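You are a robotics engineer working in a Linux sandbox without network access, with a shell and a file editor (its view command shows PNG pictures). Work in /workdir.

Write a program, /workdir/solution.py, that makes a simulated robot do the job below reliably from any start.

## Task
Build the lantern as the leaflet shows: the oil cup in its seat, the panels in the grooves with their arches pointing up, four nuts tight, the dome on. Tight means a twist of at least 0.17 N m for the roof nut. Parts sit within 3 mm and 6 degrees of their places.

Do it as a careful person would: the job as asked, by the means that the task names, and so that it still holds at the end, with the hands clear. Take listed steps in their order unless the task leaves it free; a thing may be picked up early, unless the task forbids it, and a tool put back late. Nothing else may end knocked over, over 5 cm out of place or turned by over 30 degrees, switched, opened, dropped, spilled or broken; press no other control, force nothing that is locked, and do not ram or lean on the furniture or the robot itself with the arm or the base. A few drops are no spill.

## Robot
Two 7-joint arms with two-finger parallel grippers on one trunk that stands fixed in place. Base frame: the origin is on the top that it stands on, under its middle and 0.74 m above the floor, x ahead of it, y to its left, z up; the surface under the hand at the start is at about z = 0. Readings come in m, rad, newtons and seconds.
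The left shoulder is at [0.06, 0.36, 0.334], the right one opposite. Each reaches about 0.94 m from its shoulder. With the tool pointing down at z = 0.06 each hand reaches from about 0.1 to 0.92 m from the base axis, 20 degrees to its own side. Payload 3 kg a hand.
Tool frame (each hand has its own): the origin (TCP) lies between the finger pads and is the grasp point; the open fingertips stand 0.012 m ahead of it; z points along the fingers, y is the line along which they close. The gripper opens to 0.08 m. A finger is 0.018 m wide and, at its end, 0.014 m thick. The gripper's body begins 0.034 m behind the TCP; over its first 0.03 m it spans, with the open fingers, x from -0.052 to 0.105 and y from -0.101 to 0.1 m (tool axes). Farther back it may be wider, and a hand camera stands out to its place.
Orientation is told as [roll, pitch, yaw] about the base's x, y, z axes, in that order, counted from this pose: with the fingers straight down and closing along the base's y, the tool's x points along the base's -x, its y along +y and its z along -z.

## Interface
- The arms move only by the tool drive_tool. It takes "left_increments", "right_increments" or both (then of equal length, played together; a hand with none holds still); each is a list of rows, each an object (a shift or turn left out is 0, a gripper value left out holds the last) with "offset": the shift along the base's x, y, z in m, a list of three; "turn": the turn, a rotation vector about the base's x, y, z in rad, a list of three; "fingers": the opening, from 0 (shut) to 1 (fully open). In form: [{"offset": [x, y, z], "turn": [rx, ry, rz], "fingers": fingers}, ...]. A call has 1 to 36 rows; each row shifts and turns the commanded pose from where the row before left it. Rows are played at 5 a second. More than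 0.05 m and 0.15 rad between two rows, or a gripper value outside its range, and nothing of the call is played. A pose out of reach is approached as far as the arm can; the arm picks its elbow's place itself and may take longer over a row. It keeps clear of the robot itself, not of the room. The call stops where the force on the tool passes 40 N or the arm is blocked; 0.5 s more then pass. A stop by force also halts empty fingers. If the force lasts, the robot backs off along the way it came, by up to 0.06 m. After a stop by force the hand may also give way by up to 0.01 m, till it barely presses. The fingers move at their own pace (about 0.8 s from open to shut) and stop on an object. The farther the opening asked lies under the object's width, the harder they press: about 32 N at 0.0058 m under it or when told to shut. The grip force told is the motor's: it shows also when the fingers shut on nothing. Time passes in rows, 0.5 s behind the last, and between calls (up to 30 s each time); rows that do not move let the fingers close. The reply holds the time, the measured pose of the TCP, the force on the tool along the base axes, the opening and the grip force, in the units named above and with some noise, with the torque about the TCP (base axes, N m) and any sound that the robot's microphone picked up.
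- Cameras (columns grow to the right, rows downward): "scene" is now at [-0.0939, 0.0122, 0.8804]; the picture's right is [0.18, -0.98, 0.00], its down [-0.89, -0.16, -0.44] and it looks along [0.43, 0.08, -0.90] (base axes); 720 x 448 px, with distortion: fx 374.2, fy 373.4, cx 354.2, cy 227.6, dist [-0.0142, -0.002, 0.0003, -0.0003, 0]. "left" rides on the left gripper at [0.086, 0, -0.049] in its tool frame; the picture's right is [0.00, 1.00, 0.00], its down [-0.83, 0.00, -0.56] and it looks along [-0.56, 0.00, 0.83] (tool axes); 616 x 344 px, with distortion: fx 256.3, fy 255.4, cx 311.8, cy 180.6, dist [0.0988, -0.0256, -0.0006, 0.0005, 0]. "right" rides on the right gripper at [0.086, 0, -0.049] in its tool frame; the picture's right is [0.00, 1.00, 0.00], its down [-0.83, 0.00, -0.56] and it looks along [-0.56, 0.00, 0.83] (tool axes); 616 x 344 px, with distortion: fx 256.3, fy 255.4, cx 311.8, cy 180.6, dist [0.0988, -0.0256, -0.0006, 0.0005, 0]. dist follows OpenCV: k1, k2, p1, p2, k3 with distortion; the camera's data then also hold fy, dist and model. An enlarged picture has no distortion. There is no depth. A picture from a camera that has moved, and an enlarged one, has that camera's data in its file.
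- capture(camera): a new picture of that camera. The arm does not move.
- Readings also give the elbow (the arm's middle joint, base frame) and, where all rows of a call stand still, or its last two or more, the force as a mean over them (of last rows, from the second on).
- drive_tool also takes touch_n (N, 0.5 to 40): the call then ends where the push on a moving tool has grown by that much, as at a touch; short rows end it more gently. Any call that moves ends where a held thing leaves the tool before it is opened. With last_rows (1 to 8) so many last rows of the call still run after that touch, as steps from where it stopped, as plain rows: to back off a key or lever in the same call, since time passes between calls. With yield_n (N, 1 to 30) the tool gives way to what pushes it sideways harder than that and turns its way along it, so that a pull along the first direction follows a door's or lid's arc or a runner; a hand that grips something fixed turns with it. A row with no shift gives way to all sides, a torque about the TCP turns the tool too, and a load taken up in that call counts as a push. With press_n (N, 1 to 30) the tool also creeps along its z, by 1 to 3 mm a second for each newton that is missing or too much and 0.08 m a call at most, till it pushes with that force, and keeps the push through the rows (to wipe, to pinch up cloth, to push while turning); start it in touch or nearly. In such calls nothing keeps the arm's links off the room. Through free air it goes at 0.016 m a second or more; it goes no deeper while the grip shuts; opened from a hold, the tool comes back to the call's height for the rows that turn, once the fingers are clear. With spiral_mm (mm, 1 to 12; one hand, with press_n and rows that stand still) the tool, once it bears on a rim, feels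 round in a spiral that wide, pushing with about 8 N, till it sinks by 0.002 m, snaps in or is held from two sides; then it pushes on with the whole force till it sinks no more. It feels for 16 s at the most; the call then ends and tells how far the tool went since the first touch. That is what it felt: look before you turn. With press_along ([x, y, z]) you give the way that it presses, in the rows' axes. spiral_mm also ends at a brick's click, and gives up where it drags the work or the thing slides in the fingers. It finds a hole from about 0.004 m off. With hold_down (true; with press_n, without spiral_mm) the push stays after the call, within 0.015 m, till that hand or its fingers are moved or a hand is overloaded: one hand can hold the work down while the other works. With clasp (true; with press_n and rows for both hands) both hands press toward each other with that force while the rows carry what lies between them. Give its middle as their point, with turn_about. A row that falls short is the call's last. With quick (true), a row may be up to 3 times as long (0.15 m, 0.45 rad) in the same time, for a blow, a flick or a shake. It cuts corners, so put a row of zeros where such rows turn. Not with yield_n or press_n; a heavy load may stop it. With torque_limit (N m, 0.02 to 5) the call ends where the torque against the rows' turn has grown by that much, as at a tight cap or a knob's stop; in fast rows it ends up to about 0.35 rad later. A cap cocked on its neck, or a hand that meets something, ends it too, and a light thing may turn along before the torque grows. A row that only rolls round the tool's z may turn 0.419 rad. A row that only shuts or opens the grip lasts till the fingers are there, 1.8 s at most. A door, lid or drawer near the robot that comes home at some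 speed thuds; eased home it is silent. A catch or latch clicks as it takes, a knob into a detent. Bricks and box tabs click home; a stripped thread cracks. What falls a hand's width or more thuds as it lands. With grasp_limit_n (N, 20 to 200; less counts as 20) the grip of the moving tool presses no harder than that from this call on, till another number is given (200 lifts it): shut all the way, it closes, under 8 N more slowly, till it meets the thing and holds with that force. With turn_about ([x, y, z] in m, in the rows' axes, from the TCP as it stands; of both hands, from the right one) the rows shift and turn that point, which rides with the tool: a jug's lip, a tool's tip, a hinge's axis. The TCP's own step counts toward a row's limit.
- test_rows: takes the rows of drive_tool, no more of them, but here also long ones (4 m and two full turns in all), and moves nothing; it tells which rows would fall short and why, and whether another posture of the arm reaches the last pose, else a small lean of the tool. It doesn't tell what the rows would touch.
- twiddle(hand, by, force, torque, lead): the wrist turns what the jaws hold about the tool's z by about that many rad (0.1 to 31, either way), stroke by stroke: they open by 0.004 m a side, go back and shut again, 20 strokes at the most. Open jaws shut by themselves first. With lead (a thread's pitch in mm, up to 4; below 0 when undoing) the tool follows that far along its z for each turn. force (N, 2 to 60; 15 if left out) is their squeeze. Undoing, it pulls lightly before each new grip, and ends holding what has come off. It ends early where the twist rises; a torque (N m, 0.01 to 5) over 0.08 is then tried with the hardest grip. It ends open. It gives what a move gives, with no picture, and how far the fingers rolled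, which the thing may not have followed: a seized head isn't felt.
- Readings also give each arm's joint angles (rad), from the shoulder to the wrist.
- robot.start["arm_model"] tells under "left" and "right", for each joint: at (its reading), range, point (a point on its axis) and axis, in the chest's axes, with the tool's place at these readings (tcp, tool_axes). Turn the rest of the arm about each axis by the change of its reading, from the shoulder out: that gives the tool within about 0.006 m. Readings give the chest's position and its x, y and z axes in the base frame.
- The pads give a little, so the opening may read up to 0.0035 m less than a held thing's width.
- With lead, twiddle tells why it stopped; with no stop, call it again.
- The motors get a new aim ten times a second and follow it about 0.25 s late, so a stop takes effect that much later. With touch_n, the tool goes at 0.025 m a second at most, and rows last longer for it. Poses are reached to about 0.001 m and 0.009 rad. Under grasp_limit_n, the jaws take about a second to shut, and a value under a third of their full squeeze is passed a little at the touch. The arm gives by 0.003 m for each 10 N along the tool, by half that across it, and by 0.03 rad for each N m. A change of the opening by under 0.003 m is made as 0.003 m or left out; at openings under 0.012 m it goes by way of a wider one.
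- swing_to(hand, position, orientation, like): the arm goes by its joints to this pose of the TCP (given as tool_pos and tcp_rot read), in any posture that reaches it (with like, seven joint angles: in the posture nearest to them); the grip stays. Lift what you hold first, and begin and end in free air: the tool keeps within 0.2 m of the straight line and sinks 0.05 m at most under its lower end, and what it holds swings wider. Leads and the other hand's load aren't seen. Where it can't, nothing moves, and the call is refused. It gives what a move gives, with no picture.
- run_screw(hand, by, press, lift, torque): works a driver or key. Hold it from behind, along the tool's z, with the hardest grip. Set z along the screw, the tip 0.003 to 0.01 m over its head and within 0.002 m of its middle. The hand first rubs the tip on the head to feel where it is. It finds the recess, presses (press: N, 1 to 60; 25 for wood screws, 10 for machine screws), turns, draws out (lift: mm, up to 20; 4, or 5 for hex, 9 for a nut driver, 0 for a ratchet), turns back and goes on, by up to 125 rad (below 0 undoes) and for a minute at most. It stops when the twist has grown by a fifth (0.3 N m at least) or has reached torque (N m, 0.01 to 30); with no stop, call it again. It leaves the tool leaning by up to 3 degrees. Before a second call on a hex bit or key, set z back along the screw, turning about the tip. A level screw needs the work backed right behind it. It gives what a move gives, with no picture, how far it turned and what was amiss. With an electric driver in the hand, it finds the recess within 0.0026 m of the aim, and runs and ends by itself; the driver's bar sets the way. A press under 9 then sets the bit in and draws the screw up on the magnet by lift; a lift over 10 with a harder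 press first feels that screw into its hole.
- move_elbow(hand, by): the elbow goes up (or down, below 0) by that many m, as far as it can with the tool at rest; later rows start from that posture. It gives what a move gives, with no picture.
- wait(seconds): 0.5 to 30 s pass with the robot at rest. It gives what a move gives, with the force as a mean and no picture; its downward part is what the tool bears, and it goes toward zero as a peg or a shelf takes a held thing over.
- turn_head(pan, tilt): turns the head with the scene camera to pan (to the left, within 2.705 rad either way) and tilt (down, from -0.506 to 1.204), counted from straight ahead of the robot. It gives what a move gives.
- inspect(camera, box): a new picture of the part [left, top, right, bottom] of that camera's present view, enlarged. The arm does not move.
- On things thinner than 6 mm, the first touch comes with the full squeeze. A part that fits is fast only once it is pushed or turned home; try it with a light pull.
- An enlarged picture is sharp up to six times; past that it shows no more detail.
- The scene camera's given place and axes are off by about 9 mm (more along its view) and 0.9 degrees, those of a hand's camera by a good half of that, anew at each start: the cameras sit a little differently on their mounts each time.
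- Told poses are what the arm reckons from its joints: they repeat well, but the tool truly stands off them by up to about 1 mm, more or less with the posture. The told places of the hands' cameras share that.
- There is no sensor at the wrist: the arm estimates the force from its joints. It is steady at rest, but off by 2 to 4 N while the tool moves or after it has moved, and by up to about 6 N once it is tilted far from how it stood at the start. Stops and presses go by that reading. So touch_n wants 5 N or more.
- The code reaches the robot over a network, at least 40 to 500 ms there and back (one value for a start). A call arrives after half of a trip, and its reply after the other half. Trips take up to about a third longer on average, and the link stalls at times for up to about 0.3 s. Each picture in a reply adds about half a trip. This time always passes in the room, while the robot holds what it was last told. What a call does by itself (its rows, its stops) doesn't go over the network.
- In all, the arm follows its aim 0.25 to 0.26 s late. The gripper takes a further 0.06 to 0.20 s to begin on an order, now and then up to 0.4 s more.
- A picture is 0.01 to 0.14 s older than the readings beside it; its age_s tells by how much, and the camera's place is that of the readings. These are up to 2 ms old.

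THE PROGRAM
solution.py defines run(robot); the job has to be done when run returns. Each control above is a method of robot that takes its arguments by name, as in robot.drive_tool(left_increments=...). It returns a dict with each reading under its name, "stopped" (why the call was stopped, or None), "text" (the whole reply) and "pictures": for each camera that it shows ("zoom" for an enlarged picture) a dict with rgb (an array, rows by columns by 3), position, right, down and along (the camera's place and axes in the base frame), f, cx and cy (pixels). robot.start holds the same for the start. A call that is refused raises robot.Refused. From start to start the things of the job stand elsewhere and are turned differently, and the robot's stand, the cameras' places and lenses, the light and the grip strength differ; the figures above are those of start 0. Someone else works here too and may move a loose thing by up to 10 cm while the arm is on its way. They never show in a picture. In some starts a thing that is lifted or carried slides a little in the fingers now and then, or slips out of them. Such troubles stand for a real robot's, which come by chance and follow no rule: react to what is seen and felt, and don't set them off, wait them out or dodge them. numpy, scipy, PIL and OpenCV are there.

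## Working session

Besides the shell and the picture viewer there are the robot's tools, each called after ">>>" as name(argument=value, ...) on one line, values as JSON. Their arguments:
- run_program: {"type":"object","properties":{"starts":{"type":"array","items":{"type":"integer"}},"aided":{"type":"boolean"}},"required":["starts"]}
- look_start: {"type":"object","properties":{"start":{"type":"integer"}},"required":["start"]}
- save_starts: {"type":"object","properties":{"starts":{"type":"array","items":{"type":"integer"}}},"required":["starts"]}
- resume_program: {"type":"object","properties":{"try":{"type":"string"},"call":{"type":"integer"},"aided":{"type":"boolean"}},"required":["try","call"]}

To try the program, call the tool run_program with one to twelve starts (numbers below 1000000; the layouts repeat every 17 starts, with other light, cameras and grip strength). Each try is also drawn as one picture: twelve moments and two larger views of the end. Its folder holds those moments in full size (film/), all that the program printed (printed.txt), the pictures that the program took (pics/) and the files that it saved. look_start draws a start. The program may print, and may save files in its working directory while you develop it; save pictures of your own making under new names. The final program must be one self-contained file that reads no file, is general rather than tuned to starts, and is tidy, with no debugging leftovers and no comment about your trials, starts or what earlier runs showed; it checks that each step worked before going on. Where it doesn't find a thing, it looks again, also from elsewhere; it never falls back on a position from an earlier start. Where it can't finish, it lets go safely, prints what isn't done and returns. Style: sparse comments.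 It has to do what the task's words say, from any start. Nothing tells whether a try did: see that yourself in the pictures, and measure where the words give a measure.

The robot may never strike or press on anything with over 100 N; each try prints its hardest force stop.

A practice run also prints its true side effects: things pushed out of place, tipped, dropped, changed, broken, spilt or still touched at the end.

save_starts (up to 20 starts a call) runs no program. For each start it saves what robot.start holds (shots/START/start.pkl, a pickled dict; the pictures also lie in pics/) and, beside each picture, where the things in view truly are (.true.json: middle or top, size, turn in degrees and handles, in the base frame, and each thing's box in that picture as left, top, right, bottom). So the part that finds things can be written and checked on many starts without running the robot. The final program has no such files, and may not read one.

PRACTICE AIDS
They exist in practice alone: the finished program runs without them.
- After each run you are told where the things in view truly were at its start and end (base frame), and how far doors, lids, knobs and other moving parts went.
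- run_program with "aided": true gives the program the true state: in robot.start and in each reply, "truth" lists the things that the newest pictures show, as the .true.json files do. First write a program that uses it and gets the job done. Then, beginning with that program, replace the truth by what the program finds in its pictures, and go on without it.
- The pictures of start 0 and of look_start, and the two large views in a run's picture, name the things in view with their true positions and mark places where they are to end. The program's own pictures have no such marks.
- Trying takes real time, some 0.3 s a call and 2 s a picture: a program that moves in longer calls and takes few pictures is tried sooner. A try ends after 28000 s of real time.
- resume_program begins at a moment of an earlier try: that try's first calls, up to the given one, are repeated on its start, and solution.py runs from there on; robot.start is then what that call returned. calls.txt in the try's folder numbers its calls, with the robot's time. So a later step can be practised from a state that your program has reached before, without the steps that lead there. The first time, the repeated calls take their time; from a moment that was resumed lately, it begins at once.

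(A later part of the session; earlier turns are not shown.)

```bash
cd /workdir; cat src/g_job.py dev/debug.py dev/ed.py dev/lib.py resume.sh sum.sh v.sh
```

```text
# ---------------------------------------------------------------- the job

def seat_grasps(part):
    return top_grasps(part, (0,) if part.kind == 'nut' else None)


class Job(Handler):
    def __init__(self, robot):
        super().__init__(robot)
        self.racks = [Thing('post rack'), Thing('panel rack')]
        self.parts = [Thing('cup'), *self.racks[0].load, *self.racks[1].load, Thing('roof'),
                      *[Thing('nut') for _ in range(4)], Thing('dome')]

    def mounted(self, kind):
        return [part for part in self.base.load if part.kind == kind]

    def vacancies(self, part):
        """The places on the base that are left for a part, as seats, and how far the hand turns there."""
        places = [place for place in PLACES[part.kind]
                  if all(norm((place - other.place)[:2, 3]) > 0.02 for other in self.mounted(part.kind))]
        return places, [(self.base.pose @ place, 0.) for place in places], STROKE * (part.kind == 'nut')

    def rehearse(self, site, rated):
        """Thinks the build through with the base at a site; tells the highest cost that rated gives a part."""
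        saved = [(thing, thing.holder, thing.place) for thing in [self.base, *self.parts]]
        self.base.attach(None, site)
        worst = 0.
        for part in self.parts:
            if part.holder is not self.base and np.isfinite(worst):
                places, *goal = self.vacancies(part)
                cost, index = rated(part, *goal)[:2]
                worst = max(worst, cost)
                part.attach(self.base, places[index])
        for thing, holder, place in saved:
            thing.attach(holder, place)
        return worst

    def effort(self, part, seats, sweep):
        """What a part costs at its best seat; a loose one could be moved first, so its own place doesn't count."""
        if part.holder:
            return self.choose(part, seat_grasps(part), seats, sweep)
        grasps = [grasp for grasp, _ in seat_grasps(part)]
        costs = np.min([self.placings(arm, part, grasps, seats, sweep)[0] for arm in self.cell.arms], (0, 1))
        return costs.min(), costs.argmin()

    def site_base(self):
        """Leaves the base where it is if there is room to work there, else moves it."""
        base = self.base
        here = np.inf if self.hand_of(base) else self.rehearse(base.pose, self.effort)
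        print('site cost', here)
        if here > 2.5:
            sites = [spot @ spin(z=heading(base.pose[:3, 0])) for spot, _ in self.free_spots(base, 3)]
            sites = [(site, self.rehearse(site, self.effort)) for site in sites]
            print('site costs', sites)
            sites = [(site, cost) for site, cost in sites if cost < here - 0.5]
            if not (sites and self.shift_to(base, top_grasps(base), sites)) and not np.isfinite(here):
                raise Trouble('there is no place to build at')
        return True

    def prepare(self, part):
        """Stands a nut up, and moves a loose part that the lantern would hem in."""
        if not upright(part):
            return self.stand_up(part)

        def rated(other, *goal):
            return self.choose(part, seat_grasps(part), *goal) if other is part else (0, 0)

        if self.hand_of(part) or self.rehearse(self.base.pose, rated) > 2.5:
            self.make_room(part)
        return True

    def guides(self, part, place):
        """The mounted parts that a part goes into or onto."""
        if part.kind in ('nut', 'dome'):
            return self.mounted('roof')
        posts = sorted(self.mounted('post'), key=lambda post: norm((post.place - place)[:2, 3]))
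        return posts[:{'panel': 2, 'roof': 4}.get(part.kind, 0)]

    def seat(self, part, place):
        """Where a part belongs, going by its guides."""
        pose, guides = self.base.pose @ place, self.guides(part, place)
        if part.kind == 'panel':
            a, b = (min(apply(post.pose, GROOVE_TOPS), key=lambda top: norm(top - pose[:3, 3])) for post in guides)
            return shift(*(a + b)[:2] / 2, pose[2, 3]) @ spin(z=heading((b - a) * np.sign((b - a) @ pose[:3, 0])))
        if part.kind == 'roof':
            pose[:2, 3] = np.mean([(post.pose @ shift(z=0.115))[:2, 3] for post in guides], 0)
        elif guides:
            roof = guides[0]
            pose = roof.pose @ inv(min(PLACES['roof'], key=lambda ideal: norm(ideal - roof.place))) @ place
        return pose

    def sight(self, arm, part, place):
        """Measures the held part and its seat in one picture."""
        seat, points = self.seat(part, place), cloud([part])
        points = points[points[:, 2] < points[:, 2].min() + 0.05]
        view = arm.look(np.vstack([points, seat[:3, 3] + [0, 0, GRIPS[part.kind].entry]]), 0.025)
        self.measure_held(arm, view, part)
        if not self.mounted('roof'):
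            view.fit(self.base, seat, [0.002, 0.002, 0, 0, 0, 0.005], self.cell.known())
        if part.kind != 'roof':
            for guide in self.guides(part, place):
                self.refine(view, guide)

    def insert(self, arm, part, place):
        """Lowers the held part into its seat, or starts a nut on its stud."""
        entry = GRIPS[part.kind].entry

        def aim(height):
            return shift(z=height) @ self.seat(part, place) @ inv(part.place) @ shift(aside * MM)

        def left():
            return gap(aim(0), arm.pose)[0][2]

        view = arm.look(cloud(self.base.family() + [part]))
        self.measure_held(arm, view, part)
        self.locate(arm, view, self.base, 0.012)
        for aside in (0, 0, -1.4, 1.4, -2.8, 2.8):
            arm.go(aim(entry + 0.012), step=0.03)
            self.sight(arm, part, place)
            for height in (0.008, 0.005, 0.002):
                arm.go(aim(entry + height))
            if entry > 0.03 and not arm.go(aim(entry - 0.008), step=0.002, touch=6):
                arm.go(aim(0.006), step=0.005, touch=8)
            if part.kind == 'nut':
                arm.go(aim(0.004), step=0.002, touch=6)
                print('nut landed', round(left() / MM, 1))
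                arm.drive([{'turn': [0, 0, -STROKE / 6]}] * 12, press_n=5, press_along=[0, 0, -1],
                          turn_about=gap(arm.pose, part.pose)[0].tolist())
                print('nut turned', round(left() / MM, 1))
                if left() > 0.0068:
                    arm.drive([{}] * 3, press_n=8, press_along=[0, 0, -1], spiral_mm=3)
            elif entry < 0.03 or left() < 0.01:
                arm.go(aim(-0.004), step=0.002, touch=6)
            print(part.kind, 'left', (gap(aim(0), arm.pose)[0] / MM).round(1), arm.reading('contact_force'))
            self.check_hold(arm, part)
            if left() < (0.007 if part.kind == 'nut' else min(0.6 * entry, 0.005)):
                return
            arm.rise(entry + 0.012 - left(), step=0.01)
        raise Trouble(f'the {part.kind} does not go into its place')

    def tighten(self, arm, nut, place):
        """Runs a started nut down in quick strokes, then twists it till the wrist feels it tight."""
        end = shift(*nut.pose[:2, 3], place[2, 3] + 0.0195) @ spin(z=heading(-arm.pose[:3, 0])) @ FINGERS_DOWN
        forth = [{'fingers': 0}] + [{'turn': [0, 0, -STROKE / 2]}] * 4
        back = [{'fingers': 0.39}] + [{'turn': [0, 0, STROKE / 2]}] * 4
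        arm.grip(0.031)
        nut.attach(self.base, place)
        arm.go(end)
        for _ in range(6):
            if arm.drive((back + forth) * 3) or arm.opening < 0.02:
                break
        for _ in range(30):
            arm.grip(0.031)
            arm.go(end @ spin(z=-2 * STROKE))
            stopped = self.cell.call('twiddle', hand=arm.name, by=2 * STROKE, lead=1, torque=0.26, force=40)['stopped']
            print('twiddle', stopped)
            if stopped:
                return 'twist' in stopped
        return False

    def mount(self, part):
        """One go at bringing a part to its place; True once it sits there."""
        places, seats, sweep = self.vacancies(part)
        if part.kind == 'nut' and not upright(part):
            return self.stand_up(part)
        if not self.hand_of(part):
            cost, _, *way = self.choose(part, seat_grasps(part), seats, sweep)
            if not np.isfinite(cost):
                if part.holder:
                    raise Trouble(f'no hand can bring the {part.kind} to its place')
                return self.make_room(part)
            self.fetch(part, *way)
        arm = part.holder
        place = places[self.carry(arm, part, seats, sweep)]
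        self.insert(arm, part, place @ spin(z=sweep))
        if part.kind == 'nut' and not self.tighten(arm, part, place):
            print('a nut is not tight')
        self.release(arm, part, self.base, place)
        view = arm.look(cloud(self.base.family()))
        self.locate(arm, view, self.base, 0.005)
        if self.refine(view, part) < 0.3:
            print(f'the {part.kind} is not seen in its place')
        return True

    def persist(self, action, *arguments):
        """Repeats an action until it tells that it is done, putting things right after each trouble."""
        troubled = False
        for _ in range(8):
            try:
                if troubled:
                    self.recover()
                troubled = False
                if action(*arguments):
                    return True
            except Trouble as trouble:
                print('trouble:', trouble)
                troubled = True
        return False

    def recover(self):
        cell = self.cell
        for arm in cell.arms:
            for thing in list(arm.load):
                arm.grip(0)
                if not self.holds(arm, thing):
                    thing.attach(None, thing.pose)
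                    cell.things += [thing] * (thing not in cell.things)
                    cell.missing.append(thing)
            if arm.pose[2, 3] < 0.2:
                arm.rise(min(0.1, 0.22 - arm.pose[2, 3]), step=0.02)
        cell.find()

    def set_up(self):
        loose = [part for part in self.parts if not part.holder]
        self.cell.survey([self.base, *self.racks, *loose])
        if not self.persist(self.site_base):
            raise Trouble('the base has no place to be built on')
        for part in loose[1:]:
            self.persist(self.prepare, part)

    def build(self):
        for part in self.parts:
            if part.holder is not self.base and not self.persist(self.mount, part):
                raise Trouble(f'the {part.kind} could not be mounted')
        for arm in self.cell.arms:
            arm.park()


def run(robot):
    job = Job(robot)
    try:
        job.set_up()
        job.build()
    except Trouble as trouble:
        print('not finished:', trouble)


# ---- development hooks
import pickle as _pk, time as _time, traceback as _tb, builtins as _bi
np.set_printoptions(precision=2,suppress=True,linewidth=170)
_L={'n':0,'calls':0,'views':[],'cell':None,'quiet':0}
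_KIND={'lantern base':'base','oil cup':'cup','lantern roof':'roof','lantern dome':'dome','roof nut':'nut','grooved post':'post','pierced panel':'panel','post rack':'post rack','panel rack':'panel rack'}
_MID={'base':9,'cup':13,'roof':9,'dome':39,'nut':16.7,'post':57.5,'panel':45.5,'post rack':8.5,'panel rack':11}
_f=open('log.txt','w'); _v=open('verbose.txt','w')
def _log(*a):
    c=_L['cell']; _bi.print('[%d %.0fs]'%(_L['calls'],c.readings['t'] if c else 0),*a,file=_f,flush=True)
def print(*a):
    _log('##',*a)
    if any(w in str(a[0]) for w in ('not fin','not done','not t','not s')): _bi.print('[%d]'%_L['calls'],*a)
_call=Cell.call
def call(self,name,**k):
    _L['cell']=self
    try: r=_call(self,name,**k)
    except Trouble:
        _log('REFUSED',name,{a:np.round(b,3).tolist() if a in('position','orientation','like') else b for a,b in k.items()},[a.joints for a in self.arms]); raise
    _L['calls']+=1
    if name!='inspect':
        kk={a:(('%d rows sum %s %s %s'%(len(b),np.sum([x.get('offset',[0,0,0]) for x in b],0)*1000,np.sum([x.get('turn',[0,0,0]) for x in b],0)/DEG,[x['fingers'] for x in b if 'fingers' in x])) if 'increments' in a else (np.round(b,3).tolist() if isinstance(b,list) else b)) for a,b in k.items()}
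        _bi.print('[%d]'%_L['calls'],name,kk,'\n   ',r['text'].replace('\n',' | '),file=_v,flush=True)
    if r.get('stopped') and 'as much as was asked' not in r['stopped']: _log('STOP',name,r['stopped'])
    if r.get('heard'): _log('HEARD',name,r['heard'])
    if name=='inspect': _L['pic']=r['pictures']['zoom']; _L['truth']=r.get('truth',[])
    return r
Cell.call=call
def _state(c):
    return [(t.kind,t.pose,getattr(t.holder,'kind',getattr(t.holder,'name',None))) for t in c.known()]
_look=Arm.look
def look(self,*a,**k):
    v=_look(self,*a,**k); v.id=_L['calls']; v.truth=_L['truth']; v.fits=[]
    p=dict(_L['pic']); p['rgb']=cv2.imencode('.png',p['rgb'])[1]
    _pk.dump(dict(id=v.id,pic=p,mount=self.mount,wood=self.wood,tool=self.pose,opening=self.opening,truth=v.truth,state=_state(self.cell),arm=self.name),_L['out']); _L['out'].flush()
    return v
Arm.look=look
def _err(t,truth):
    c=apply(t.pose,np.array([0,0,_MID[t.kind]*MM])); L=[u for u in truth if _KIND.get(u['name'])==t.kind]
    if not L: return ''
    u=min(L,key=lambda u:norm(c-u['centre'])); per={'base':90,'roof':90,'post':360,'panel':180,'post rack':180,'panel rack':180}.get(t.kind)
    y=(heading(t.pose[:3,0])/DEG-u['yaw']+per/2)%per-per/2 if per else 0
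    return 'err %s %.1f tilt %.1f/%s'%(((c-u['centre'])/MM).round(1),y,np.arccos(np.clip(t.pose[2,2],-1,1))/DEG,u['tilt'])
_fit=View.fit
def fit(self,thing,axes,spread,others=(),whole=True):
    b=thing.pose; s=_fit(self,thing,axes,spread,others,whole)
    if not _L['quiet']:
        w,r=gap(b,thing.pose); held=thing.holder in _L['cell'].arms
        _log('  fit v%d'%self.id,thing.kind+'*'*held,'%.2f'%s,'mv',(w/MM).round(1),(r/DEG).round(1),_err(thing,self.truth))
        _pk.dump(dict(fit=self.id,kind=thing.kind,dots=self.project(self.contour(thing.family() if whole else [thing],[o for o in others if o not in (thing.family() if whole else [thing])])[0])),_L['out'])
    return s
View.fit=fit
_ident=View.identify
def identify(self,*a):
    _L['quiet']=1; r=_ident(self,*a); _L['quiet']=0
    s=' '.join('%s %.2f'%(f[1].kind,f[3]) for f in sorted(self.found,key=lambda f:-f[0])[:4])
    if r: b=r[0].pose; r[0].move(r[1]); s+=' at %s '%r[1][:3,3]+_err(r[0],self.truth); r[0].move(b)
    _log('  identify v%d'%self.id,s); return r
View.identify=identify
def _wrap(cls,name,show=None):
    f=getattr(cls,name)
    def g(self,*a,**k):
        if not show: _log(name,*[getattr(x,'kind',getattr(x,'name','')) for x in a])
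        t=_time.process_time(); r=f(self,*a,**k)
        if show: _log(name,show(self,a,r),'cpu %.1f'%(_time.process_time()-t))
        return r
    setattr(cls,name,g)
for n in('fetch','insert','set_down','release','recover','make_room','stand_up','tighten','prepare'): _wrap(Job,n)
_wrap(Job,'choose',lambda s,a,r:(a[0].kind,round(float(r[0]),2))+((r[2].name,r[4].round(2),'tilt %.0f'%(np.arccos(-(a[0].pose@r[3])[2,2].clip(-1,1))/DEG)) if len(r)>2 else ()))
_wrap(Cell,'map_room',lambda s,a,r:(round(s.far,3),round(s.left,3),round(s.right,3),[(t.pose[:2,3].round(3),round(heading(t.pose[:3,0])/DEG)) for t in s.leaflet]))
_wrap(Arm,'calibrate',lambda s,a,r:np.r_[s.mount[:3,3],gap(SAME,s.mount)[1]]*1000)
def _everything(job): return job.cell.arms+[job.base]+job.racks+job.parts
def _save(job):
    c=job.cell; E=_everything(job); ix=lambda t:None if t is None else E.index(t)
    d=dict(things=[(ix(t.holder),t.place.tolist()) for t in E[2:]],listed=[ix(t) for t in c.things],missing=[ix(t) for t in c.missing],
           arms=[(a.mount.tolist(),np.array(a.wood).tolist(),a.eye.tolist()) for a in c.arms],fix=[(p.tolist(),[float(x) for x in b]) for p,b in c.fixtures],
           edges=[float(x) for x in(c.far,c.left,c.right)],leaflet=[t.pose.tolist() for t in c.leaflet],model=c.readings['arm_model'],
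           lens=[{k:(np.array(v).tolist() if k!='rgb' else v.shape) for k,v in a.lens.items() if k in('rgb','f','cx','cy','position','right','down','along')} for a in c.arms])
    _bi.print(_L['calls'],repr(d),file=open('states.txt','a'))
def _load(robot,d,calls):
    st=dict(robot.start); st['arm_model']=d['model']; st['pictures']={n:dict(l,rgb=np.zeros(l['rgb'])) for n,l in zip(('left','right'),d['lens'])}
    class P:
        start=st
        def __getattr__(s,n): return getattr(robot,n)
    job=Job(P()); c=job.cell; E=_everything(job); _L['calls']=calls; _L['cell']=c
    for t,(h,p) in zip(E[2:],d['things']): t.attach(None if h is None else E[h],np.array(p))
    c.things=[E[k] for k in d['listed']]; c.missing=[E[k] for k in d['missing']]
    for a,(m,w,e) in zip(c.arms,d['arms']): a.mount,a.wood,a.eye=np.array(m),np.array(w),np.array(e)
    c.fixtures=[(np.array(p),tuple(b)) for p,b in d['fix']]; c.far,c.left,c.right=d['edges']; c.leaflet=[Thing('leaflet',np.array(p)) for p in d['leaflet']]
    return job
def _saving(name):
    f=getattr(Job,name)
    def g(self,*a):
        _save(self); return f(self,*a)
    setattr(Job,name,g)
for n in('mount','prepare','site_base','recover'): _saving(n)
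_run=run
def run(robot):
    _L['out']=open('views.pkl','wb')
    try: _run(robot)
    except Exception: _bi.print(_tb.format_exc())
    _log('END cpu',_time.process_time()); _L['out'].close()
def sub(f,a,b,n=1):
    s=open(f).read(); assert a in s,(f,a); open(f,'w').write(s.replace(a,b) if n==0 else s.replace(a,b,n))
def between(f,a,b,new):
    s=open(f).read(); i=s.index(a); j=s.index(b,i) if b else len(s); open(f,'w').write(s[:i]+new+s[j:])
A,B,C,D,E,F,G=['/workdir/src/'+n+'.py' for n in 'a_math b_shapes c_vision d_arm e_cell f_job g_job'.split()]
import glob,pickle,sys,time
for f in sorted(glob.glob('/workdir/src/*.py')): exec(compile(open(f).read(),f,'exec'))
np.set_printoptions(precision=2,suppress=True,linewidth=170)
def paint(v,P,k=2,col=(255,0,0),im=None,gamma=.75):
    if im is None: im=cv2.resize((255*(v.rgb/255)**gamma).astype(np.uint8),None,fx=k,fy=k,interpolation=cv2.INTER_CUBIC)
    for u in v.project(P):
        if np.all(np.abs(u)<5000): cv2.circle(im,tuple(((u+.5)*k*16-8).astype(int)),12,col,-1,cv2.LINE_AA,4)
    return im
def sheet(ims,cols,f='/workdir/v/a.png'):
    h=max(i.shape[0] for i in ims); w=max(i.shape[1] for i in ims)
    ims=[np.pad(i,((0,h-i.shape[0]),(0,w-i.shape[1]),(0,0))) for i in ims]; ims+=[ims[0]*0]*(-len(ims)%cols)
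    cv2.imwrite(f,np.vstack([np.hstack(ims[i:i+cols]) for i in range(0,len(ims),cols)])[...,::-1])
def six(M): return np.r_[M[:3,3],Rotation.from_matrix(M[:3,:3]).as_rotvec()]
def M6(x): return shift(*x[:3])@spin(*x[3:])
def tool_of(pic): 
    T=np.eye(4); T[:3,3],T[:3,:3]=pic['pose']; return T
KIND={'lantern base':'base','oil cup':'cup','lantern roof':'roof','lantern dome':'dome','roof nut':'nut','grooved post':'post','pierced panel':'panel','post rack':'post rack','panel rack':'panel rack'}
def true_things(truth):
    out=[]; by={}
    for t in truth: by.setdefault(t['name'],[]).append(t)
    for n,L in by.items():
        k=KIND.get(n)
        if k in('post','panel'):
            if len(L)==4: out.append(Thing(k+' rack',shift(*np.mean([t['centre'] for t in L],0)[:2])@spin(z=L[0]['yaw']*DEG)))
        elif k and 'rack' not in k:
            for t in L:
                T=shift(*t['centre'][:2])@spin(z=t['yaw']*DEG)
                out.append(Thing(k,T@shift(-.0167,0,.0132)@spin(y=93*DEG) if k=='nut' else T))
    return out
def all_truth(V):
    out=[]
    for pic in V.values():
        for t in pic['truth']:
            if not any(u['name']==t['name'] and norm(np.subtract(u['centre'],t['centre']))<.01 for u in out): out.append(t)
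    return out
def finger_mount(pic):
    T=tool_of(pic); mount=SAME
    for it in range(3):
        v=View(pic,mount); P,W=v.dots(apply(T,np.vstack([PAD_EDGES,PAD_EDGES*[1,-1,1]])),500)
        mv,sup=v.align(P,W,frame(T[:3,3],v.pose[:3,:3].T),np.array([.01,.01,.018,.03,.03,.03])/(1+it)); mount=mount@inv(v.pose)@inv(mv)@v.pose
    return mount
def wood_of(v):
    g=np.stack(np.meshgrid(np.arange(.2,.5,.005),np.arange(-.4,.45,.005),0),-1).reshape(-1,3); u=v.project(g); u=u[v.shows(u)].astype(int)
    return np.median(v.tints()[u[:,1],u[:,0]],0)
def load_views(run):
    f=open(run+'/views.pkl','rb'); V={}
    while 1:
        try: e=pickle.load(f)
        except Exception: break
        if 'id' in e: V[e['id']]=e
    return V
def view_of(e):
    p=dict(e['pic']); p['rgb']=cv2.imdecode(p['rgb'],1); v=View(p,e['mount']); v.wood=e['wood']
    v.fingers=[Thing('finger', e['tool'] @ side @ shift(y=e['opening'] / 2)) for side in turns(2)]; return v
#!/bin/sh
# resume.sh runs/X call [body.py] : solution that goes on from a saved state
cd /workdir
python3 - "$@" > /tmp/res.py <<'P'
import sys
L=[l for l in open(sys.argv[1]+'/states.txt') if l.split()[0]==sys.argv[2]]
print('\n_STATE='+L[0].split(' ',1)[1])
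print('def _body(job):\n    job.build()')
if len(sys.argv)>3: print(open(sys.argv[3]).read())
print('''def _run(robot):
    job=_load(robot,_STATE,%s)
    try: _body(job)
    except Trouble as t: print('not finished:',t)'''%sys.argv[2])
P
./mk.sh /tmp/res.py
#!/bin/sh
# sum.sh runs... : what was unusual
for r in "$@"; do echo "== $r"; python3 - $r <<'Q'
import sys,re
out=[];tw=0;last=None
for l in open(sys.argv[1]+'/log.txt'):
    m=re.match(r'\[(\d+) \d+s\] (.*)',l)
    if not m: continue
    n,t=m[1],m[2].replace('## ','')
    if t.startswith('twiddle'):
        tw+=1
        if 'None' not in t: out.append('T%d'%tw+('' if 'twist' in t else t)); tw=0
    elif ' left [' in t:
        k=t.split()[0]; z=float(t.split('[')[1].split(']')[0].split()[2])
        if (k=='nut' and not 5<z<7) or (k!='nut' and abs(z)>1.5): out.append('%s:%s %.1f'%(n,k,z))
    elif t.startswith('site cost '): out.append(t[:14])
    elif t.startswith(('make_room','trouble','HEARD','REFUSED','END')) or (t.startswith('STOP') and 'twist' not in t and 'left the tool' not in t) or ('##' in l and 'not ' in t):
        t=t.replace('; the commanded pose is now the measured one','').replace('trouble: ','!')[:(16 if t.startswith('REF') else 90)]
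        if t!=last: out.append(n+':'+t.strip())
        last=t
    elif t.startswith('fetch'): last=None
print(' | '.join(out))
Q
done
#!/bin/sh
# v.sh run from to : compact replies
python3 - "$@" <<'P'
import sys,re
r,a,b=sys.argv[1],int(sys.argv[2]),int(sys.argv[3]); L=open(r+'/verbose.txt').read().split('\n')
for h,t in zip(L[::2],L[1::2]):
    n=int(h[1:h.index(']')])
    if a<=n<=b:
        arm='left' if 'left' in h else 'right'; o='right' if arm=='left' else 'left'
        parts=[p for p in t.strip().split(' | ') if not p.startswith((o+'_','chest','head','t:')) and 'elbow:' not in p and not p.startswith('truth')]
        print(h[:230]); print('    ',' | '.join(parts).replace(arm+'_','')[:900])
P
```

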